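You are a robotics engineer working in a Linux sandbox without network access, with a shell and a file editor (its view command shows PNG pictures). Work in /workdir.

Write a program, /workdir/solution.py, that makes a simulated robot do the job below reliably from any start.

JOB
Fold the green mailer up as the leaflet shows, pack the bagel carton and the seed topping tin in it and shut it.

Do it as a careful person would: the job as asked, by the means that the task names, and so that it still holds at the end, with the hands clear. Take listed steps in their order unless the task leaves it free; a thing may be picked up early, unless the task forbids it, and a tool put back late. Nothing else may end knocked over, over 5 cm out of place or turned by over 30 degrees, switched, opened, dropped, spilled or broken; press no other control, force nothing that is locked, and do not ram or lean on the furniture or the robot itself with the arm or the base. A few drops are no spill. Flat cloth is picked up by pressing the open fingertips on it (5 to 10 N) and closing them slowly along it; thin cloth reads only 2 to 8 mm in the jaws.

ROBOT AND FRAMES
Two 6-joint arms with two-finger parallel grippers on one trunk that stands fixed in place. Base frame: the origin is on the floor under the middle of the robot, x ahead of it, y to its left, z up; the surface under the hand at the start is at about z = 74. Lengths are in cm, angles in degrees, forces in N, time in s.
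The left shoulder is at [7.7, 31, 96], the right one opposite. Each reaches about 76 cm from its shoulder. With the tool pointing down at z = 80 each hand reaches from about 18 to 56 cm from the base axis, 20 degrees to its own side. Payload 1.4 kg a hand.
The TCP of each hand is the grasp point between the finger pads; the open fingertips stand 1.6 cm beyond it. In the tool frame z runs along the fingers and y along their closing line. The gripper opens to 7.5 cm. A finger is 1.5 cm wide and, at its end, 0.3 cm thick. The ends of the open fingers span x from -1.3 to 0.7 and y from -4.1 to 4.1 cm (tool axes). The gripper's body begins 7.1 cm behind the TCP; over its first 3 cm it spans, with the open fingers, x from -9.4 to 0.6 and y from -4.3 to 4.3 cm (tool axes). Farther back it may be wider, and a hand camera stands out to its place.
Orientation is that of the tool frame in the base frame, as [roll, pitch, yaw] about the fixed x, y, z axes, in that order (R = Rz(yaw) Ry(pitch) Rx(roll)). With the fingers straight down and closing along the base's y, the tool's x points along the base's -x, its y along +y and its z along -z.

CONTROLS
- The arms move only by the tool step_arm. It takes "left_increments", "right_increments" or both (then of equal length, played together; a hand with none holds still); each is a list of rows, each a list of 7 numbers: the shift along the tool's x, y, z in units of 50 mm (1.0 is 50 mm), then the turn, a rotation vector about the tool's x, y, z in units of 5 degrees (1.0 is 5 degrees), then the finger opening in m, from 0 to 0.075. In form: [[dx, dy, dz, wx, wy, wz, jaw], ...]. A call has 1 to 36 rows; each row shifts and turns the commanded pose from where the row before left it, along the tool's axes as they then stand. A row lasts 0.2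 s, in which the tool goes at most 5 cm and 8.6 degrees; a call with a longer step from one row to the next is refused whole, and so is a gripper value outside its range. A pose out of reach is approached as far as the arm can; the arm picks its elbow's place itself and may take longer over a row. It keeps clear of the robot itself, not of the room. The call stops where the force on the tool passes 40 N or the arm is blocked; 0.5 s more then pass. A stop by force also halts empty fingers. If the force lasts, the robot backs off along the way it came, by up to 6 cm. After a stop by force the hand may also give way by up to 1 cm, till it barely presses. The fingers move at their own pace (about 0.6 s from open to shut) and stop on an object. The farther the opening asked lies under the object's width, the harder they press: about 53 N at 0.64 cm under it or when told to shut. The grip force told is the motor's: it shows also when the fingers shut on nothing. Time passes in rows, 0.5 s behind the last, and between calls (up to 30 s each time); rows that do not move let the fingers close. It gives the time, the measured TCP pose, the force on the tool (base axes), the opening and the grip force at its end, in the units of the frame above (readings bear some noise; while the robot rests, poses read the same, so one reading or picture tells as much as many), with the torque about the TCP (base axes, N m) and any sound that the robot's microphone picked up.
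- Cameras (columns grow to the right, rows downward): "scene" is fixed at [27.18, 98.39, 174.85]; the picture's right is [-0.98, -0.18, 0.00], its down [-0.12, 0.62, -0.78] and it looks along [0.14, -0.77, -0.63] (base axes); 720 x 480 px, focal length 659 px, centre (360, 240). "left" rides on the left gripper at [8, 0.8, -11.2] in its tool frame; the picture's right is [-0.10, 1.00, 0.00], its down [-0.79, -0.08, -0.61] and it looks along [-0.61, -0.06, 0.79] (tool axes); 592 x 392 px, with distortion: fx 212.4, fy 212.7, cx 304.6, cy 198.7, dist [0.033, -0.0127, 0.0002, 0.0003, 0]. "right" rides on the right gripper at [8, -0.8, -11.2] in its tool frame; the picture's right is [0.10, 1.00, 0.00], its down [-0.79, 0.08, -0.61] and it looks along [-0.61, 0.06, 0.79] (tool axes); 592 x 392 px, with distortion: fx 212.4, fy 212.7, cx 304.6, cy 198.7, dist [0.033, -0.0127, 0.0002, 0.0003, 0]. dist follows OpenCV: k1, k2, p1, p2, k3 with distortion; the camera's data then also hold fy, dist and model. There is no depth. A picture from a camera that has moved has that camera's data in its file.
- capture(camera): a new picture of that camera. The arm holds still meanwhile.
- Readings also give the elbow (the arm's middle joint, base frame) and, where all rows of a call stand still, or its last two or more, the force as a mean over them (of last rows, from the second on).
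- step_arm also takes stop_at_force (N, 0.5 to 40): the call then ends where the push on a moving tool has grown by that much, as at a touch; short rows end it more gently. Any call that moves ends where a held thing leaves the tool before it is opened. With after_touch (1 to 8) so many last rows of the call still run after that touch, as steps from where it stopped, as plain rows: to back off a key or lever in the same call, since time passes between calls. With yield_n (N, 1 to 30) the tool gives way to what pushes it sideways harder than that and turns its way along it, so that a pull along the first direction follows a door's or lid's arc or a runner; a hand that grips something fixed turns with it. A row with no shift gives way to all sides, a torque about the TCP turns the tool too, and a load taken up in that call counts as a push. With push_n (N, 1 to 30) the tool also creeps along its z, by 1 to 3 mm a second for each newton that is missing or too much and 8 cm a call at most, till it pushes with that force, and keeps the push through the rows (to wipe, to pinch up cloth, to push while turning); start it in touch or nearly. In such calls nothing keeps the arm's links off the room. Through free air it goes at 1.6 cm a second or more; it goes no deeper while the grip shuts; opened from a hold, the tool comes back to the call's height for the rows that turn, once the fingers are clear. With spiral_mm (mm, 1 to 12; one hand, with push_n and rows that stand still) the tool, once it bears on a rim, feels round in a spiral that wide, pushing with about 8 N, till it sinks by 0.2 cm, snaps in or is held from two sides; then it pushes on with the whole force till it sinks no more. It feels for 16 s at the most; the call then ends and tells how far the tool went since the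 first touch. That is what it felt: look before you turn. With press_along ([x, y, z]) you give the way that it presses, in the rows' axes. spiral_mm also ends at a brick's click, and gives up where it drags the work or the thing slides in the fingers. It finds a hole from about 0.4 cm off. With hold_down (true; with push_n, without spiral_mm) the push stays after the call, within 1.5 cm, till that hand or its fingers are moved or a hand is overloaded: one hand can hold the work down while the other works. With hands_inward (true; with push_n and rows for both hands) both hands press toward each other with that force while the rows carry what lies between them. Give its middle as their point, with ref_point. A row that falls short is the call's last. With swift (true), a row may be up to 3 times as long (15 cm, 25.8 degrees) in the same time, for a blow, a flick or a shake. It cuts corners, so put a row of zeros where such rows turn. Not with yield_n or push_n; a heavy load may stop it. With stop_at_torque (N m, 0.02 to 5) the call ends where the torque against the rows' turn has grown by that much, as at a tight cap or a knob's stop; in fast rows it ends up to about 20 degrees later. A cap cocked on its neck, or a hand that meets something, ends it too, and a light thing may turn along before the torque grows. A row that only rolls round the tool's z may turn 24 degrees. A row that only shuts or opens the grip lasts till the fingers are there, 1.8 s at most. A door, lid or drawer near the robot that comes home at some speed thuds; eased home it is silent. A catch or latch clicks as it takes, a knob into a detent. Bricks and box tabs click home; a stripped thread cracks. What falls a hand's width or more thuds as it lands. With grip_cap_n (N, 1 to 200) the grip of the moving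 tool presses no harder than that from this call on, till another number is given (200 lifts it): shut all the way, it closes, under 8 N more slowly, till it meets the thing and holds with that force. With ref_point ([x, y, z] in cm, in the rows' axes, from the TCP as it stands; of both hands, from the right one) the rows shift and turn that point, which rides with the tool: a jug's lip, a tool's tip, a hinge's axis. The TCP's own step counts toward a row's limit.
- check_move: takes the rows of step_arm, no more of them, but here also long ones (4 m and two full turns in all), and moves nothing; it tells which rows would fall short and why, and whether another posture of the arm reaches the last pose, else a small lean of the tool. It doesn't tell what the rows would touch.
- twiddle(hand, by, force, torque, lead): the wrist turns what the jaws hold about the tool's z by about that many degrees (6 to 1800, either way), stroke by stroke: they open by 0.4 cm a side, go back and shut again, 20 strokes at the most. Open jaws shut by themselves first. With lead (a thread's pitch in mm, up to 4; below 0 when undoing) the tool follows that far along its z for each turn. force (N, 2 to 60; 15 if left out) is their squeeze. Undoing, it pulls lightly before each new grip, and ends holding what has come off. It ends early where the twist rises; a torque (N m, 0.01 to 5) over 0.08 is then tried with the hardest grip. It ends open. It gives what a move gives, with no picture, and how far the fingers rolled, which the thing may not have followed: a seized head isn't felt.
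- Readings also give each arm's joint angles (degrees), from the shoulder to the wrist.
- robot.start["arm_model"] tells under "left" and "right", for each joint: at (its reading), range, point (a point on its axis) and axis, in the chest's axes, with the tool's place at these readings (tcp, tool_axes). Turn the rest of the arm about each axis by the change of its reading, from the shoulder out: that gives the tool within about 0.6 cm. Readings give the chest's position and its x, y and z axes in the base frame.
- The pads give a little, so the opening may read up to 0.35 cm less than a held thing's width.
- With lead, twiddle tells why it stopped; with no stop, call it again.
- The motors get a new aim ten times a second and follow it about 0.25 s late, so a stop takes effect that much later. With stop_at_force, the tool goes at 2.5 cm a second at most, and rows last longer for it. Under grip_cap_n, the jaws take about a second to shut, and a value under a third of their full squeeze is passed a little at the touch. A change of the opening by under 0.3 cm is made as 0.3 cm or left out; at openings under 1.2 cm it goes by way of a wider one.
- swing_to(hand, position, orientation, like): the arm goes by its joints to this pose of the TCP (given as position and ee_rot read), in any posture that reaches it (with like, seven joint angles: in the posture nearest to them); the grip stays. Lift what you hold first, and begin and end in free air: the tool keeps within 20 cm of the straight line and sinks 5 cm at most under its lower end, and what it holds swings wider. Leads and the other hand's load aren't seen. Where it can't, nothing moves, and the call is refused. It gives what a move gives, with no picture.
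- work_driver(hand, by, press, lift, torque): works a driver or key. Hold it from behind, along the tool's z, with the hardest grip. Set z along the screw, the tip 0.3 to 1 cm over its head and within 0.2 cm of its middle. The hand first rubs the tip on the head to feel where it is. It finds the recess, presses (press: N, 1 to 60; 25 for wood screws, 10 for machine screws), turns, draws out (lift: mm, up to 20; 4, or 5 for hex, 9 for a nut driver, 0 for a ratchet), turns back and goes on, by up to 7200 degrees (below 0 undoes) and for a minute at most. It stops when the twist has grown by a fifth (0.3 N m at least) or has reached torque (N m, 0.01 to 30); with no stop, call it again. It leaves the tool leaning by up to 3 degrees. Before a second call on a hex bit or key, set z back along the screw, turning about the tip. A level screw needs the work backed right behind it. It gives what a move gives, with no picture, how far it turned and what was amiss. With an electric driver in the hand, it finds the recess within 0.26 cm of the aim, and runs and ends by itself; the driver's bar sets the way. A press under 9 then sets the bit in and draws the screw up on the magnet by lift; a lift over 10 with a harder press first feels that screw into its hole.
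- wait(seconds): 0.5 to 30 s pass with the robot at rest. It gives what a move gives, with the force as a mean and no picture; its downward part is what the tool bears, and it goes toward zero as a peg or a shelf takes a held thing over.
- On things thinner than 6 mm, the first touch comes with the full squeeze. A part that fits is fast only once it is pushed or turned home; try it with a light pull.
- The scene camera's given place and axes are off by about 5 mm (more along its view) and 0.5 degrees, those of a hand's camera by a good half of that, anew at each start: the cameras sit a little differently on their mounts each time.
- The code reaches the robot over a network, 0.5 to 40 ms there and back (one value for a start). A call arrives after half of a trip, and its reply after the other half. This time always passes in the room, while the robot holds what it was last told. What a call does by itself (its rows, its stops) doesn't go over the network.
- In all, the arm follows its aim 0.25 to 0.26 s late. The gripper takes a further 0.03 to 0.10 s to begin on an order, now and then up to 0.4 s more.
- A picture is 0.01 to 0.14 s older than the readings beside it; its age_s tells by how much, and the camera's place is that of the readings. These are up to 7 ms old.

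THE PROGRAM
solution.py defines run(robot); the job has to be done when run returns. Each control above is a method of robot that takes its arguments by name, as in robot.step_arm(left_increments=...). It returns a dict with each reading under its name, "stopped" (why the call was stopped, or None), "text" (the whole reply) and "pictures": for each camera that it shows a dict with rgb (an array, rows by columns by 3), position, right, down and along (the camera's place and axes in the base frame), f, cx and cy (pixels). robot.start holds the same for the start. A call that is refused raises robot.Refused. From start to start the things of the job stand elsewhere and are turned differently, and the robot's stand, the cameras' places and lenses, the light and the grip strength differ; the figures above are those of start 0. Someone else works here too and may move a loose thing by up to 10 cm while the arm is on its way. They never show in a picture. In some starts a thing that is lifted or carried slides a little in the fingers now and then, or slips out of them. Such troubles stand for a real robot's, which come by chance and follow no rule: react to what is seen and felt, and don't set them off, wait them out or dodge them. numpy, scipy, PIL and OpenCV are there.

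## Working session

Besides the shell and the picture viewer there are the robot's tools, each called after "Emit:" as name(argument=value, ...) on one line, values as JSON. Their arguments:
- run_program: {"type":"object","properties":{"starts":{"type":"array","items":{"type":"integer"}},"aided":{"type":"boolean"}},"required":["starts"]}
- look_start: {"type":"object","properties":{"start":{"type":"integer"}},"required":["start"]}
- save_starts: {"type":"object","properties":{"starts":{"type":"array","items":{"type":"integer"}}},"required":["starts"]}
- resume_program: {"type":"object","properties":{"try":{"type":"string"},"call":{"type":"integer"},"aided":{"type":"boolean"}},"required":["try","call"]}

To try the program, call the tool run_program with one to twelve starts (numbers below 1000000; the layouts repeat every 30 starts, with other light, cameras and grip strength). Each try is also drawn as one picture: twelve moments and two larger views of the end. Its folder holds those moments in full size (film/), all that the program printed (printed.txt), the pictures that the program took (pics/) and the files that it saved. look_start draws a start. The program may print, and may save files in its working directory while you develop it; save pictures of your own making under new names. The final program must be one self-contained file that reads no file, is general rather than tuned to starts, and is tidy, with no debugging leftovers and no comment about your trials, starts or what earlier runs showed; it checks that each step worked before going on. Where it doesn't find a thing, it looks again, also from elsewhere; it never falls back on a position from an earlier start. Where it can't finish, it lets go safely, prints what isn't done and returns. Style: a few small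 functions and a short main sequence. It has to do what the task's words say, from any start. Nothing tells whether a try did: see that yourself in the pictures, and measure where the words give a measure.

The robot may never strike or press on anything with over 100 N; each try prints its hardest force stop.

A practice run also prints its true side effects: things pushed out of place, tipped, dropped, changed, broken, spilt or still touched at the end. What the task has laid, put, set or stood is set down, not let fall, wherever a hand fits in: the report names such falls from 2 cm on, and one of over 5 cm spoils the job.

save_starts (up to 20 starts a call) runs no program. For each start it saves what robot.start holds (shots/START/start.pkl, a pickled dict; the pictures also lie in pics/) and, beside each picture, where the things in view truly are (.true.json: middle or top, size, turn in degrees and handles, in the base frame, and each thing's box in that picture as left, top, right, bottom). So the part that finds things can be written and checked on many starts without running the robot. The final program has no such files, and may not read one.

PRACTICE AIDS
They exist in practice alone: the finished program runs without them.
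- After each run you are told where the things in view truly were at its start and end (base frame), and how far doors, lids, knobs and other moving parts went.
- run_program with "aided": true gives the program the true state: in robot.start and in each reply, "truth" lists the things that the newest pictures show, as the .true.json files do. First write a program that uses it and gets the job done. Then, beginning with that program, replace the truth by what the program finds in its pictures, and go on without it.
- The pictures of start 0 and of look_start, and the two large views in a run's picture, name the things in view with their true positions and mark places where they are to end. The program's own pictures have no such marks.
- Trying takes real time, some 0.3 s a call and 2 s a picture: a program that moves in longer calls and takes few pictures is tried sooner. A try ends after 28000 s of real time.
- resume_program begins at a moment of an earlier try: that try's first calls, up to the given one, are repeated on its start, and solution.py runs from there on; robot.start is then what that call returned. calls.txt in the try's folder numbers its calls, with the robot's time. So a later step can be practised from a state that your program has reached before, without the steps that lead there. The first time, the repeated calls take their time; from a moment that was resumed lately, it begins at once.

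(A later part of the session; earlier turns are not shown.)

```bash
cd /workdir && wc -l src/*.py && cat src/a_head.py src/b_arm.py
```

```text
   51 src/a_head.py
  238 src/b_arm.py
  288 src/c_flat.py
  135 src/d_bench.py
   82 src/dev.py
  167 src/e_items.py
  137 src/f_place.py
  386 src/g_fold.py
   69 src/h_main.py
    1 src/x1.py
   17 src/xr.py
 1571 total
"""Folds a roll-end mailer from its flat blank, packs a carton and a tin in it and shuts it.

Lengths are in cm, angles in degrees.  Points on the mailer are (u, v, w): u to the right along
the front wall, v from the front wall to the back wall, w up, from the middle of its floor.
"""
import re
from contextlib import suppress

import cv2
import numpy as np
from scipy.ndimage import map_coordinates
from scipy.spatial.transform import Rotation

TABLE = 74.0
X, Y, Z = np.eye(3)
RAD = np.pi / 180


class Trouble(Exception):
    """The job cannot go on."""


def unit(a):
    a = np.asarray(a, float)
    return a / (np.linalg.norm(a, axis=-1, keepdims=True) + 1e-12)


def turn(axis, degrees):
    x, y, z = unit(axis)
    k = np.array([[0, -z, y], [z, 0, -x], [-y, x, 0]])
    return np.eye(3) + np.sin(degrees * RAD) * k + (1 - np.cos(degrees * RAD)) * k @ k


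def rotation(vector):
    return turn(vector, np.linalg.norm(vector))


def rotvec(matrix):
    return cv2.Rodrigues(matrix)[0].ravel() / RAD


def frame(z, x):
    """Tool axes with the fingers along z and the camera side as near to x as can be."""
    z = unit(z)
    x = unit(x - z * (z @ x))
    return np.c_[x, np.cross(z, x), z]


def wrap(degrees):
    return (degrees + 180) % 360 - 180


# ---------------------------------------------------------------- arms

JOINTS = [0, 1, 3, 4, 5, 6]
FRICTION = np.array([0.4, 0.72, 0.55, 0.62, 0.55, 0.5])    # lag of each moving joint, degrees
BACKLASH = np.array([0.16, 0.04, 0, 0.04, 0.07, 0.09])    # the unread part of that lag
STIFFNESS = np.array([80, 80, 80, 10, 10, 10]) * RAD      # N m per degree
SAG = np.array([0, 0.05, 0.07, 0.36, 0.35, 0])            # unread give, degrees per N m
MASSES = np.array([1.2, 1.0, 0.45, 0.4, 0.7])
HOME = np.array([0, 28, 119, 31, 90, 0.0])                # posture in which the read position is right
USUAL_OFFSET = np.array([0, -0.6, -0.1, 0, 0, 0])
TIP = np.array([0.1, 0.0, 1.6])                           # end of the shut fingers, tool axes


class Arm:
    """Kinematics of one arm, with the errors of its readings as far as they are known."""

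    def __init__(self, side, start):
        model, chest = start["arm_model"][side], np.array(start["chest position"])
        self.side, self.sign = side, 1 if side == "right" else -1
        self.at = np.array(model["at"])[JOINTS]
        self.low, self.high = np.array(model["range"])[JOINTS].T + [[2.0], [-2.0]]
        self.points = np.array(model["point"])[JOINTS] + chest
        self.axes = unit(np.array(model["axis"])[JOINTS])
        self.tcp = np.array(model["tcp"]) + chest
        self.tool = Rotation.from_matrix(np.array(model["tool_axes"]).T).as_matrix()
        self.lead, self.adrift = np.zeros(6), False
        self.correct(np.zeros(6))
        self.read(start)
        self.aim, self.command = self.q.copy(), self.reading
        self.jaw = min(start[side + "_grip_width"], 7.5)

    def chain(self, q):
        """Tool place and axes, and each joint's point and axis."""
        r, t, points, axes = np.eye(3), np.zeros(3), [], []
        for point, axis, angle in zip(self.points, self.axes, q - self.at):
            points.append(r @ point + t)
            axes.append(r @ axis)
            r = r @ turn(axis, angle)
            t = points[-1] - r @ point
        return r @ self.tcp + t, r @ self.tool, np.array(points), np.array(axes)

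    def error(self, q):
        """True joint angles less the read ones."""
        p, r, points, axes = self.chain(q)
        centres = np.vstack([(points[1:4] + points[2:5]) / 2, points[5], p + r @ [-4, 0, -8]])
        moment = np.cumsum((centres * MASSES[:, None])[::-1], 0)[::-1]
        lever = moment - np.cumsum(MASSES[::-1])[::-1, None] * points[1:]
        torque = -0.0981 * (lever[:, 1] * axes[1:, 0] - lever[:, 0] * axes[1:, 1])
        return self.offset + SAG * np.r_[0, torque]

    def correct(self, offset):
        self.offset = USUAL_OFFSET + offset
        self.shift = self.chain(HOME)[0] - self.chain(HOME + self.error(HOME))[0]

    def jacobian(self, q, point):
        """Shift of a point on the tool and turn of the tool for a degree of each joint."""
        _, _, points, axes = self.chain(q)
        return np.vstack([np.cross(axes, point - points).T * RAD, axes.T])

    def solve(self, p, r, q, bounded=True):
        """Joint angles near q that put the model's tool at a pose, and by how far they miss."""
        best = q, np.inf
        for _ in range(25):
            now, axes_now, points, axes = self.chain(q)
            miss = np.r_[p - now, 0.25 * rotvec(r @ axes_now.T)]
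            size = np.linalg.norm(miss)
            if size < best[1]:
                best = q, size
            if size < 0.005:
                break
            j = np.vstack([np.cross(axes, now - points).T * RAD, 0.25 * axes.T])
            step = j.T @ np.linalg.solve(j @ j.T + (1e-4 + 0.002 * min(size, 2)) * np.eye(6), miss)
            q = q + step * min(1, 25 / np.abs(step).max())
            if bounded:
                q = np.clip(q, self.low, self.high)
        return best

    def joints_for(self, tip, r, near):
        """Readings at which the fingertips truly are at a pose."""
        q, miss = self.solve(tip - r @ TIP - self.shift, r, near + self.offset)
        return np.clip(q - self.error(q - self.offset), self.low, self.high), miss

    def reaches(self, tip, r):
        """Whether a pose is in reach with room to spare in every joint."""
        q, miss = self.joints_for(tip, r, np.r_[self.aim[0], 30, 90, 40, 90, 0])
        return miss < 0.1 and min((q - self.low).min(), (self.high - q).min()) > 4

    def pose(self, q=None):
        """True place of the fingertips and true tool axes."""
        q = self.q if q is None else q
        p, r, _, _ = self.chain(q + self.error(q))
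        return p + r @ TIP + self.shift, r

    def read(self, reply):
        r = Rotation.from_euler("xyz", reply[self.side + "_ee_rot"], degrees=True).as_matrix()
        self.reading = np.array(reply[self.side + "_position"]), r
        self.posture = reply[self.side + "_joint angles"]
        self.q = self.solve(*self.reading, np.array(self.posture)[JOINTS], bounded=False)[0] - BACKLASH * np.sign(self.lead)
        self.force = np.array(reply[self.side + "_force"])
        self.width = reply[self.side + "_grip_width"]

    def facing(self, tip, pitch, roll=0):
        """Tool axes leaning out from the shoulder by pitch, the camera on the shoulder's side."""
        out = unit((tip - self.points[0]) * [1, 1, 0])
        return frame(out * np.sin(pitch * RAD) - Z * np.cos(pitch * RAD), -out - Z * 1e-3) @ turn(Z, roll)


class Hands:
    """Moves both arms along fingertip paths, making up for their friction and their errors."""

    def __init__(self, robot):
        self.robot = robot
        self.left, self.right = Arm("left", robot.start), Arm("right", robot.start)
        self.arms = self.left, self.right
        self.clicks = 0

    def line(self, arm, waypoints, speed=4.0, spin=7.0):
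        """Joint rows through waypoints (tip, axes[, jaw[, force]]), in straight lines."""
        q, jaw0, rows = arm.aim, arm.jaw, []
        p0, r0 = arm.pose(q)
        for p, r, *rest in waypoints:
            jaw = jaw0 if not rest or rest[0] is None else rest[0]
            force = rest[1] if len(rest) > 1 else None
            swing = rotvec(r @ r0.T)
            n = max(1, int(np.ceil(max(np.linalg.norm(p - p0) / speed, np.linalg.norm(swing) / spin, abs(jaw - jaw0) / 2) - 0.01)))
            for k in np.arange(1, n + 1) / n:
                q, miss = arm.joints_for(p0 + k * (p - p0), rotation(k * swing) @ r0, q)
                if miss > 0.3 and k == 1: note(f"MISS {arm.side} {miss:.1f} at {p0 + k * (p - p0)} q {q}")  # dev
                if miss > 3:
                    raise Trouble("a place is out of reach")
                rows.append((q, jaw0 + k * (jaw - jaw0), force))
            p0, r0, jaw0 = p, r, jaw
        return rows

    def swing(self, arm, tip, r, jaw=None):
        """Joint rows straight through joint space to a pose."""
        goal, miss = arm.joints_for(tip, r, np.r_[arm.aim[0], 30, 90, 40, 90, 0])
        if miss > 0.3: note(f"MISS swing {arm.side} {miss:.1f} at {tip} q {goal}")  # dev
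        if miss > 3:
            raise Trouble("a place is out of reach")
        n = int(np.abs(goal - arm.aim).max() / 5) + 1
        return [(arm.aim + (goal - arm.aim) * k / n, arm.jaw if jaw is None else jaw, None) for k in range(1, n + 1)]

    def play(self, plans, **options):
        """Runs joint rows {arm: [(q, jaw, force)]}; the shorter plan waits at its end."""
        poses = {}
        for arm, rows in plans.items():
            poses[arm], at = [], arm.q.copy()
            for q, jaw, force in rows:
                moving = np.abs(q - at) > 0.08
                arm.lead = np.where(moving, np.sign(q - at) * FRICTION, arm.lead)
                at = np.where(moving, q, at)
                goal = q + arm.lead
                if force is not None:
                    goal = goal + np.asarray(force) @ arm.jacobian(q, arm.pose(q)[0])[:3] / RAD / 100 / STIFFNESS
                poses[arm].append((*arm.chain(np.clip(goal, arm.low - 1, arm.high + 1))[:2], jaw))
                arm.aim, arm.jaw = q, jaw
        self.send(poses, **options)

    def send(self, poses, **options):
        """Commands the read poses {arm: [(place, axes, jaw)]}, going on where something slips from the jaws."""
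        done, count = 0, max(map(len, poses.values()))
        while done < count:
            rows, ends = {arm: [] for arm in poses}, []
            for i in range(done, count):
                goals = {arm: path[min(i, len(path) - 1)] for arm, path in poses.items()}
                n = 1 + int(max(max(np.linalg.norm(p - arm.command[0]) / 4.8,
                                    np.linalg.norm(rotvec(arm.command[1].T @ r)) / 8.3) for arm, (p, r, _) in goals.items()))
                if len(ends) + n > 36:
                    break
                ends += [i] * (n - 1) + [i + 1]
                for arm, (p, r, jaw) in goals.items():
                    p0, r0 = arm.command
                    spin = rotvec(r0.T @ r) / n
                    for k in range(n):
                        shift = (r0 @ rotation(k * spin)).T @ (p - p0) / n
                        rows[arm].append([*map(float, shift / 5), *map(float, spin / 5), float(jaw) / 100])
                    arm.command = p, r
            try:
                reply = self.robot.step_arm(**{arm.side + "_increments": r for arm, r in rows.items()}, **options)
            except self.robot.Refused as refusal:
                raise Trouble(str(refusal))
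            for arm in self.arms:
                arm.read(reply)
            self.clicks += reply["text"].count("click")
            done = ends[-1]
            trace(self, reply, list(poses))  # dev
            if reply["stopped"] or "out of reach" in reply["text"]:
                slip = re.search(r"row (\d+) \((\w+) hand.*left the tool", reply["stopped"] or "")
                for arm in self.arms if reply["stopped"] else poses:
                    arm.command, arm.adrift = arm.reading, True
                if not slip or getattr(self, slip[2]).jaw < 0.5:
                    for arm in self.arms:
                        arm.aim = arm.q.copy()
                    raise Trouble("something slipped from the fingers" if slip else "an arm was stopped")
                done = ends[int(slip[1]) - 1]

    def keeps_clear(self, arm, tip, r):
        """Whether the arm can swing to a pose without meeting the robot itself."""
        poses = [arm.command] + [arm.chain(q)[:2] for q, _, _ in self.swing(arm, tip, r)[::-4][::-1]]
        rows = [[*map(float, r0.T @ (p1 - p0) / 5), *map(float, rotvec(r0.T @ r1) / 5), float(arm.jaw) / 100]
                for (p0, r0), (p1, r1) in zip(poses, poses[1:])]
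        text = self.robot.check_move(**{arm.side + "_increments": rows})["text"]
        DEV['n'] += 1; snapshot(); text == 'every row is in reach' or note(DEV['n'], 'CHECK', tip, r[:, 2], text[:200])  # dev
        return "would meet" not in text

    def anchor(self, arm):
        """A stop leaves the commanded pose known only roughly; this sets it anew.  For a hand in free air."""
        if arm.adrift:
            with suppress(self.robot.Refused):
                p, r = arm.command
                arm.read(self.robot.swing_to(hand=arm.side, position=p.tolist(), like=list(arm.posture),
                                             orientation=Rotation.from_matrix(r).as_euler("xyz", degrees=True).tolist()))
                arm.adrift = False
                DEV['n'] += 1; note(DEV['n'], 'anchor', arm.side, arm.reading[0] - p, rotvec(r.T @ arm.reading[1])); snapshot()  # dev

    def go(self, arm, *waypoints, **pace):
        self.play({arm: self.line(arm, waypoints, **pace)})

    def grip(self, arm, jaw, cap=200):
        """Opens or shuts the fingers where they are and gives the opening that they came to."""
        arm.jaw, before = jaw, np.inf
        while abs(arm.width - before) > 0.1:
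            before = arm.width
            self.send({arm: [(*arm.command, jaw)]}, grip_cap_n=cap)
            if abs(arm.width - jaw) < 0.3:
                break
        return arm.width

    def settle(self, *arms, within=0.15):
        """Repeats the last aim until the fingertips are there."""
        for _ in range(3):
            off = [a for a in arms if np.linalg.norm(a.pose()[0] - a.pose(a.aim)[0]) > within]
            if not off:
                break
            self.play({a: [(a.aim, a.jaw, None)] for a in off})
```

```bash
cd /workdir && cat src/g_fold.py
```

```text
# ---------------------------------------------------------------- ears, front wall and back wall

class Flap:
    """A panel that lies flat: a point on its crease, the way it points (X or -Y) and its length."""

    def __init__(self, u, v, out, length, **style):
        self.crease, self.out, self.length = np.array([u, v, 0.0]), out, length
        self.style = dict(dict(finger=-1) if out[0] else dict(finger=1, roll=90), **style)

    def at(self, angle, beyond=0, up=0, push=0, down=0, lift=0, **style):
        """A point by the panel's free edge when it stands at an angle, with forces along it, down and across it."""
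        ray, onward = (self.out * np.cos(a * RAD) + Z * np.sin(a * RAD) for a in (angle, angle + 90))
        return (*(self.crease + (self.length + beyond) * ray + up * Z), dict(force=lift * onward - push * ray - down * Z, **style))


def pinch(hands, arm, what, cap=200):
    if hands.grip(arm, 0, cap) < 0.1:
        raise Trouble(f"the fingers have missed the {what}")


def peel(bench, arm, flap):
    """Lifts a flat ear by friction on its edge, far enough for it to stay ajar."""
    at = flap.at
    bench.go(arm, at(0, 1.2, 3, lean=10), at(0, 1.0, 1), at(0, 0.9, 0.4), at(0, 0.8), at(0, 0.7, down=2), at(0, 0.3, push=1, down=2),
             at(0, push=2, down=2), at(0, push=4, down=2), at(0, push=4, down=1), jaw=7, **flap.style)
    bench.go(arm, at(2, push=4, lean=10), at(7, push=4), at(15, push=4, lean=6), at(25, push=4, lean=0), at(35, push=3, lean=-5),
             at(42, push=3, lean=-8), at(42, 1.0), at(30, 2.0, lean=5), jaw=7, **flap.style)


def fold_over(bench, arm, flap):
    """Gets under an ear that is ajar and presses it right over, so that it springs back to upright."""
    at = flap.at
    bench.go(arm, at(15, 2, lean=32), at(0, 1.3, 1), at(0, 0.8, 0.4), at(0, 0.2, 0.4), at(1, -0.2, 0.4), at(8, -0.6, 0.2), at(20, -1.0),
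             *[at(angle, -1.4) for angle in range(35, 156, 20)], at(165, -1.4, 0.2), at(171, -1.4, 0.2, down=2), at(171, -1.4, 0.1, down=5), **flap.style)
    bench.go(arm, at(150, -1.4, lean=32), at(120, -1.2), at(90, -0.8), at(70, 0), at(70, 3), **flap.style)


def stand_back_ear(bench, arm, other):
    """Creases an ear of the back wall, so that it stands up as a handle."""
    name, ear = arm.side + " back ear", Flap(EAR, 8.7, X, 4.95, pitch=10 + bench.stretch())

    def stands():
        bench.go(arm, (16, 10, 7), lean=10, pitch=ear.style["pitch"], jaw=7)
        bench.look(arm, at=[name])
        return bench.angle(name) > 55
    bench.go(other, (5, 2, 9), lean=30, roll=90, jaw=7)
    bench.press(other, 5, 2, 18, lean=30, roll=90)
    for i in until(stands, 8, f"the {name} does not stand"):
        if bench.angle(name) < 11 and i % 4 < 3:
            peel(bench, arm, ear)
        else:
            fold_over(bench, arm, ear)
            bench.expect({name: 90})
            bench.rise(arm, 2)
    bench.expect({name: 90})
    bench.aside(arm, 2)
    bench.aside(other, 8)


def loosen_front_wall(bench):
    """Holds the front wall down and lifts the rest by the standing back ear, which leaves the wall ajar.
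    It is set down askew, which gives a hand room between the wall and the robot."""
    left, right = bench.hands.arms
    bench.press(left, 5, -7.8, 20, jaw=2.4, lean=20, roll=90)
    grasp, pitch = (EAR, 8.2, 2.2), 18 + bench.stretch()
    bench.go(right, (EAR, 7.5, 9), grasp, pitch=pitch, jaw=4.5)
    pinch(bench.hands, right, "right back ear", 12)
    lifts = [(*grasp, dict(fold=raised(FRONT, -a), pitch=pitch - a / 2, force=f * Z))
             for a, f in ((5, 1), (15, 2), (35, 2), (62, 2), (62, 2), (28, 0), (15, 0), (4, 0), (0, 0))]
    bench.go(right, *lifts[:6])
    bench.go(left, (5, -8.2, 0.5), (6, -9, 3), (15, -8, 7), jaw=2.4, lean=20, roll=90)
    bench.state[:3] = bench.home + [0.4 * max(39 - bench.home[0], 0), 2.5, 42]
    bench.go(right, *lifts[5:], speed=2)
    bench.hands.grip(right, 4)
    bench.aside(right, 6)
    bench.aside(left, 3)


def crease_front_wall(bench):
    """Pushes the front wall, which is ajar, up and right over, so that it springs back to upright."""
    left, right = bench.hands.arms
    front = Flap(7, FRONT, -Y, 6.05, lean=0, pitch=23)
    at = front.at
    bench.go(left, (2, 6.4, 10), lean=24, roll=90, jaw=7)
    bench.press(left, 2, 6.4, 21, lean=24, roll=90)
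    bench.go(right, (14, -9, 9, dict(pitch=8)), at(35, 1.6, pitch=23), at(15, 0.7), at(6, 0.4), at(18, 0, -1.3),
             *[at(angle, 0, -1.3, lift=lift, push=0.5) for angle, lift in ((25, 1), (35, 2), (45, 3), (60, 3))], **front.style)
    bench.push(right, at(75, 0, -1.3, lift=4, push=0.5), *[at(angle, -1.2, lift=4, lean=angle / 4 - 17) for angle in range(90, 151, 15)],
               at(160, -1.2, 0.2, lift=4), **front.style)
    bench.go(right, at(150, -1.2, lean=20), at(120, -1.2), at(90, -0.8, lean=5), at(70, 0), at(70, 3), **front.style)
    bench.aside(right, 2)
    bench.aside(left, 9)


def stand_front_wall(bench):
    for _ in until(lambda: bench.measure("front") > 81.5, 6, "the front wall does not stand"):
        if bench.angle("front") < 17 or bench.state[2] < -65:
            loosen_front_wall(bench)
            bench.expect({"front": 25})
        else:
            crease_front_wall(bench)
            bench.expect({"front": 82, "left front ear": -18, "right front ear": -18})


def square_up(bench):
    """Slides the mailer by its front wall back to where the hands reach all of it."""
    right = bench.hands.right
    hold, style = (3, FRONT - 0.6, 3.8), dict(lean=15, pitch=5, roll=90)
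    for _ in until(lambda: np.all(np.abs(wrap(bench.state[:3] - bench.home)) < [1.5, 3, 5]), 4, "the mailer does not slide"):
        bench.go(right, (*hold[:2], 8.5), hold, jaw=4, **style)
        pinch(bench.hands, right, "front wall")
        bench.state[:3] = bench.home
        bench.go(right, hold, speed=1.5, **style)
        bench.hands.settle(right)
        bench.let_go(right)
        bench.aside(right, 6)
        bench.look(*bench.hands.arms)


def fold_front_ear(bench, arm, other):
    """Sweeps an ear of the standing front wall round and pinches it flat against the wall, which the other hand holds."""
    def at(angle, radius=3.3, w=2.8, **style):
        u, v = polar(radius, angle)
        return EAR + u, FRONT + v, w, style
    name, hold, style = arm.side + " front ear", (5, FRONT - 0.4, 3.8), dict(lean=35, pitch=-5, roll=90, jaw=7, finger=-1)
    square_up(bench)
    for _ in until(lambda: bench.measure(name) > 72, 3, f"the {name} does not stay in"):
        bench.go(other, (*hold[:2], 8.5), hold, (*hold, dict(jaw=0)), hold, hold, (*hold, dict(force=-6 * Z)), (*hold, dict(force=-12 * Z)),
                 lean=30, pitch=6, roll=90, jaw=4)
        bench.look(arm)
        bench.go(arm, at(-75, 4, 9, jaw=0), at(-75, 4), at(-60), at(-40), at(-20, jaw=2), at(0, jaw=4), at(20, jaw=7),
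                 *[at(angle) for angle in range(40, 141, 20)], **style)
        bench.go(arm, at(150, jaw=5), at(160, jaw=3), at(170, jaw=1.5), at(174, jaw=0.8), at(174), at(174), **style)
        bench.go(arm, at(160, jaw=3), at(130, jaw=6), at(90), at(60), at(60, w=9), **style)
        bench.let_go(other)
        bench.aside(other, 6)
        bench.aside(arm, 2)
        bench.expect({name: 90})
    bench.expect({name: 90})


def raise_back_wall(bench):
    """Turns the back wall up by its ears: halfway with the right hand, the rest with the left.
    Gives where and at what pitch that one keeps hold."""
    def at(angle, along, out, pitch, down=0):
        return EAR, BACK + along, CARD / 2 + out, dict(fold=raised(BACK, angle), pitch=pitch, force=-down * Z)
    hands, start = bench.hands, bench.measure("back")
    left, right = hands.arms
    if start < 35:
        bench.go(right, (EAR + 2, 7, 11, dict(pitch=6)), at(start, 3, 8, 5), at(start, 3, 2.8, 5), jaw=4)
        pinch(hands, right, "right back ear")
        bench.go(right, *[at(angle, 3, 2.8, 5, 2) for angle in (*np.linspace(start, 43, 5)[1:], 43)])
        start = 42
    bench.go(left, (EAR + 2, 4, 12, dict(pitch=6)), at(start, 7.3, 7.8, -38), at(start, 3.3, 2.8, -38), jaw=4)
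    pinch(hands, left, "left back ear")
    bench.state[:3] = bench.home = np.array([39.0, 0, -90])
    if right.jaw == 0:
        hands.play({right: bench.rows(right, [at(43, 3, 2.8, 5, 2)] * 2, 1.5), left: bench.rows(left, [at(42, 3.3, 2.8, -38, 2)] * 2, 1.5)})
        bench.let_go(right)
        bench.go(right, (EAR, 2, 9), (18, -3, 12, dict(pitch=30, lean=15, roll=50, jaw=7)), pitch=45, jaw=4)
    bench.go(left, *[at(angle, 3.3, 2.8, -38, 4) for angle in (*np.linspace(start, 89, 5)[1:], 89)])
    bench.expect({"back": 89})
    bench.look(right, at=["back"])
    if bench.angle("back") < 82:
        raise Trouble("the back wall does not stand")
    return (EAR, 2.9, 3.5), 51


# ---------------------------------------------------------------- side walls

def raise_side(bench, arm, other, hold, pitch):
    """Gets a finger under a flat side wall, which the other hand tips up at hold, raises it and bends it over the ears."""
    side = Flap(SIDE, 0, X, 12.9, lean=45, pitch=25, finger=1)
    at, held = side.at, other.pose()[0]

    def tip_up(degrees):
        bench.go(other, hold, hold, pitch=pitch, fold=(SIDE * X, turn(Y, degrees)), force=-4 * Z * (degrees == 0))
    bench.go(arm, at(0, 3, 6), at(0, 2.5, 1), **side.style)
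    tip_up(7)
    bench.go(arm, at(0, 1, 0.7), at(0, -0.6, 0.7), at(6, -0.5, 0.3), **side.style)
    tip_up(0)
    bench.go(arm, *[at(angle, -0.4, -1.3 * np.cos(angle * RAD), lift=1) for angle in (20, 32, 45)],
             at(58, -1.3, lift=1, pitch=32, lean=38), at(72, -1.5, lift=1, lean=30, jaw=3), at(86, -1.7, lift=1, lean=24, jaw=7.4),
             at(98, -1.7, lift=1, lean=20), speed=1.5, **side.style)
    bench.state[:2] += (other.pose()[0] - held)[:2]
    bench.go(arm, over_wall(120, 18), over_wall(140, 14), over_wall(160, 10), over_wall(180, 8), speed=0.9)


def over_wall(angle, lean, jaw=7.4):
    """The inner finger on its way round the top of a side wall.  It creeps toward the crease at the end,
    or the tabs would wedge on the floor."""
    u, w = polar(np.interp(angle, (120, 180, 266), (4.6, 4.9, 3.6)), angle)
    return 8.85 + u, 0, 6.6 + w, dict(lean=lean, pitch=36, jaw=jaw, finger=1, force=np.array([-w, 0, u]) * 0.6)


def roll_side(bench, arm):
    """Rolls the inner half of a raised side wall down until the fingers find the wall's thickness between them."""
    for i in range(5):
        bench.go(arm, over_wall(200, 8, 7), over_wall(222, 5, 5), over_wall(242, 2, 3.4), over_wall(255, 0, 2.4), over_wall(266, 0, 1.6), speed=0.9)
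        if 0.6 < bench.hands.grip(arm, 0) < 1.2:
            return
    raise Trouble(f"the {arm.side} wall has not rolled over")


def leave_side(bench, arm):
    bench.let_go(arm, 2.6)
    bench.go(arm, (EAR, -1.5, 5), (EAR, -3, 9), jaw=2.6, pitch=36)
    bench.aside(arm, 1)


def lock_side(bench, arm):
    """Strokes the inner half of the rolled wall down between the fingers until both its tabs have clicked."""
    hands = bench.hands
    for i in until(lambda: hands.clicks >= 2, 10, f"the {arm.side} wall's tabs have not clicked"):
        bench.let_go(arm, 2)
        bench.go(arm, (EAR, -1.5, 3.8), jaw=2, pitch=24)
        hands.grip(arm, 0)
        hands.grip(arm, 0, 12 + 2 * i)
        with suppress(Trouble):
            for w, share in ((3.7, 0.4), (3.5, 0.7), (3.2, 0.9), (2.8, 1), (2.4, 1), (2, 1), (1.6, 1)):
                bench.go(arm, (EAR, -1.5, w), pitch=24, force=-share * (19 + i) * Z)
                if hands.clicks >= 2 or arm.pose()[0][2] < TABLE + 1.5 or arm.force[2] > 30:
                    break


def grip_wall(bench, arm):
    bench.go(arm, (EAR, -3, 9), (EAR, -2, 5), (EAR, 0, 2.6), jaw=3, pitch=36)
    pinch(bench.hands, arm, arm.side + " wall")


def hold_right_wall(bench):
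    """Takes the mailer by its right wall and squares it up.  Gives where and at what pitch the hand keeps hold."""
    left, right = bench.hands.arms
    grip_wall(bench, right)
    bench.state[:3] = bench.home
    bench.go(right, (EAR, 0, 2.6), (EAR, 0, 2.6), pitch=36, speed=1.5)
    bench.look(left)
    return (EAR, 0, 2.6), 36


def fold_side(bench, arm, other, take_hold):
    """Folds a side wall over the ears and locks it, from as far as it has got."""
    hands, (outer, top, inner) = bench.hands, (f"{arm.side} {part}" for part in ("outer", "top", "inner"))
    for _ in until(lambda: bench.measure(outer) > 70 and hands.clicks >= 2, 3, f"the {arm.side} wall does not stay up"):
        if bench.angle(outer) > 70:
            grip_wall(bench, arm)
        else:
            hands.clicks, hold = 0, take_hold(bench)
            bench.expect({top: 46, inner: 60})
            if bench.angle(outer) < 25:
                raise_side(bench, arm, other, *hold)
            else:
                bench.go(arm, (19, 0, 9), (16, 0, 4.5), (9.4, 0, 4.5, dict(force=-3 * X)), (9.4, 0, 4.5, dict(jaw=4.5)), (9.4, 0, 4, dict(lean=8)),
                         lean=45, pitch=36, jaw=7.4, finger=-1, speed=1.5)
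            roll_side(bench, arm)
        lock_side(bench, arm)
        bench.expect({"front": 89, outer: 90, top: 80, inner: 100})
        leave_side(bench, arm)
        if other.jaw == 0:
            leave_side(bench, other)
    bench.expect({outer: 90})


# ---------------------------------------------------------------- the lid

BESIDE = dict(lean=60, pitch=0, roll=90)
ON_LID = dict(lean=12, roll=90, over=0, finger=-1, speed=1)


def crease_wing(bench, arm):
    """Sweeps a wing of the standing lid round and pinches it flat against the lid."""
    def at(angle, radius=3.8, **style):
        u, v = polar(radius, angle)
        return WING + u, BACK - v, 13, style
    style = dict(BESIDE, jaw=7, finger=1)
    bench.go(arm, (18, 0, 16, dict(jaw=2)), (18, BACK + 2.5, 14), at(-35, 4.5), at(-15), at(0, jaw=4), at(20, jaw=7), speed=2.5, **style)
    bench.go(arm, *[at(angle) for angle in range(40, 141, 20)], at(150, jaw=5), at(160, jaw=3), at(170, jaw=1.5), at(174, jaw=1.2),
             speed=1, **style)
    bench.hands.grip(arm, 0)


def fold_wings(bench):
    """Each hand holds the lid while the other creases the wing on its side."""
    hands, names = bench.hands, ("left wing", "right wing")
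    left, right = hands.arms
    square_up(bench)
    for _ in until(lambda: bench.measure(*names) > 88, 3, "the lid's wings do not stay in"):
        bench.go(left, (18, 0, 16), (18, BACK, 15), (10, BACK + 0.2, 14), (5, BACK + 0.2, 13), jaw=5, **BESIDE)
        pinch(hands, left, "lid")
        bench.look(right)
        crease_wing(bench, right)
        hands.grip(left, 4)
        bench.go(left, (10, BACK, 14), (18, BACK, 15), jaw=4, **BESIDE)
        bench.expect({"right wing": 170})
        bench.look(left)
        crease_wing(bench, left)
        for arm in (right, left):
            hands.grip(arm, 2.5)
            bench.go(arm, (4.6, BACK - 1.5, 13, dict(jaw=5)), (6, BACK - 2.5, 13, dict(jaw=7.4)), (9, BACK - 2.5, 13), (14, BACK - 2.5, 14),
                     speed=1.5, **BESIDE)
            bench.aside(arm, 1)
        bench.expect(dict.fromkeys(names, 102))


def on_lid(lid, tuck, along, out=0.0, u=2, **style):
    """A point on the tuck flap, or before its crease on the lid, with the creases at these angles."""
    w, v = np.sum([polar(LID + min(along, 0), lid), polar(max(along, 0), lid + tuck), polar(out, lid + tuck - 90)], 0)
    return u, BACK - v, CARD / 2 + WALL + w, style


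def hold_down(bench, arm):
    """Presses the shut fingers on the top of the arm's side wall."""
    style = dict(lean=38, pitch=8)
    bench.go(arm, (16, -3, 11), (8.7, -0.5, 9), (8.7, -0.5, 7.3), **style)
    bench.hands.settle(arm)
    bench.go(arm, *[(8.7, -0.5, 6.7, dict(force=-force * Z)) for force in (0, 4, 10, 16, 16)], **style)
    check_hold(arm)


def check_hold(arm):
    if arm.pose()[0][2] < TABLE + 5.6:
        raise Trouble("the fingers have slipped off the wall")


def crease_tuck(bench, arm):
    """Pinches the tuck flap and turns it forward, bending the lid back to give the wrist room."""
    def at(lid, tuck, along=3.8):
        return on_lid(lid, tuck, along, over=max(lid + tuck, 3))
    style, start = dict(lean=25, roll=90), (bench.angle("lid"), bench.angle("tuck"))
    bench.go(arm, (16, 0, 24), (4, *at(*start, 7.6)[1:]), at(*start), over=10, jaw=4, speed=3, **style)
    pinch(bench.hands, arm, "tuck flap")
    bench.go(arm, at(-10, max(start[1], 25)), at(-25, 55), at(-42, 85), *[at(-58, 113)] * 6, at(-40, 85), at(-24, 62), speed=1.5, **style)
    bench.hands.grip(arm, 3)
    bench.go(arm, at(-24, 62, 8), jaw=3, **style)
    bench.expect({"lid": -22, "tuck": 62})


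def tuck_in(bench, arm):
    """Straddles the corner of lid and tuck flap and leads the flap into the tray."""
    def at(lid, tuck, over, push, along=3.8, out=0.15, **style):
        w, v = np.add(polar(push, lid + tuck + 90), polar(np.clip(lid / 20, 0, 2.5), lid + 90))
        return on_lid(max(lid, bench.angle("lid")), tuck, along, out, over=over, force=np.array([0, -v, w]), **style)
    style = dict(lean=20, roll=90, jaw=7, finger=1, speed=0.7)
    bench.go(arm, at(-22, 50, 25, 0, 6, 4), **dict(style, speed=3))
    bench.go(arm, at(-22, 60, 25, 0, 4.5, 1.5), at(-18, 62, 22, 0), at(-8, 72, 16, 1), at(-2, 85, 10, 2), **style)
    bench.push(arm, at(2, 98, 7, 3), at(6, 108, 6, 4), at(9, 110, 6, 4, jaw=4.3), at(18, 112, 13, 4, lean=16), at(30, 113, 22, 4.5, lean=12),
               at(42, 114, 28, 4.5), at(52, 114, 34, 4.5), at(59, 114, 36, 4.5), at(66, 112, 32, 4.5), at(72, 108, 26, 4), **style)
    bench.go(arm, on_lid(77, 0, -4, 0.15, force=-2 * Z), jaw=4.3, **ON_LID)


def press_lid(bench, arm):
    """Presses on the lid until the fingertip's height shows that it is home."""
    style = dict(lean=12, roll=90, over=5)
    bench.go(arm, (10, -3, 12), (0, -3.5, 10), (0, -3.5, 8), (0, -3.5, 7), (0, -3.5, 6.4, dict(force=-6 * Z)), speed=2, **style)
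    for i in until(lambda: arm.pose()[0][2] < TABLE + 6.85, 4, "the lid does not go home"):
        bench.go(arm, (0, -3.5, 6.4), force=-(10 + 4 * i) * Z, **style)
    bench.go(arm, (0, -3.5, 7), **style)
    bench.aside(arm, 5)


def shut_lid(bench):
    """The left hand holds the mailer down by its wall while the right one tucks the flap in."""
    def shut():
        bench.measure("lid", "tuck")
        return bench.angle("lid") > 72
    left, right = bench.hands.arms
    for _ in until(shut, 3, "the flap does not stay tucked in"):
        if bench.angle("lid") < 15:
            square_up(bench)
        hold_down(bench, left)
        bench.look(right)
        if bench.angle("lid") < 15 and bench.angle("tuck") < 48:
            crease_tuck(bench, right)
            check_hold(left)
        tuck_in(bench, right)
        check_hold(left)
        bench.go(left, (8.7, -0.5, 6.8), (11, -1, 10), (18, -1, 12), lean=38, pitch=8)
        bench.go(right, *[on_lid(lid, 0, -4, 0.15, force=-2 * Z) for lid in (77, 83)], on_lid(90, 0, -4, force=-6 * Z), on_lid(90, 0, -4, 1),
                 jaw=7.4, **dict(ON_LID, over=5))
        bench.aside(right, 6)
        bench.aside(left, 1)
        bench.expect({"lid": 90, "tuck": 90})
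    press_lid(bench, right)
    if not shut():
        raise Trouble("the lid does not stay shut")
```

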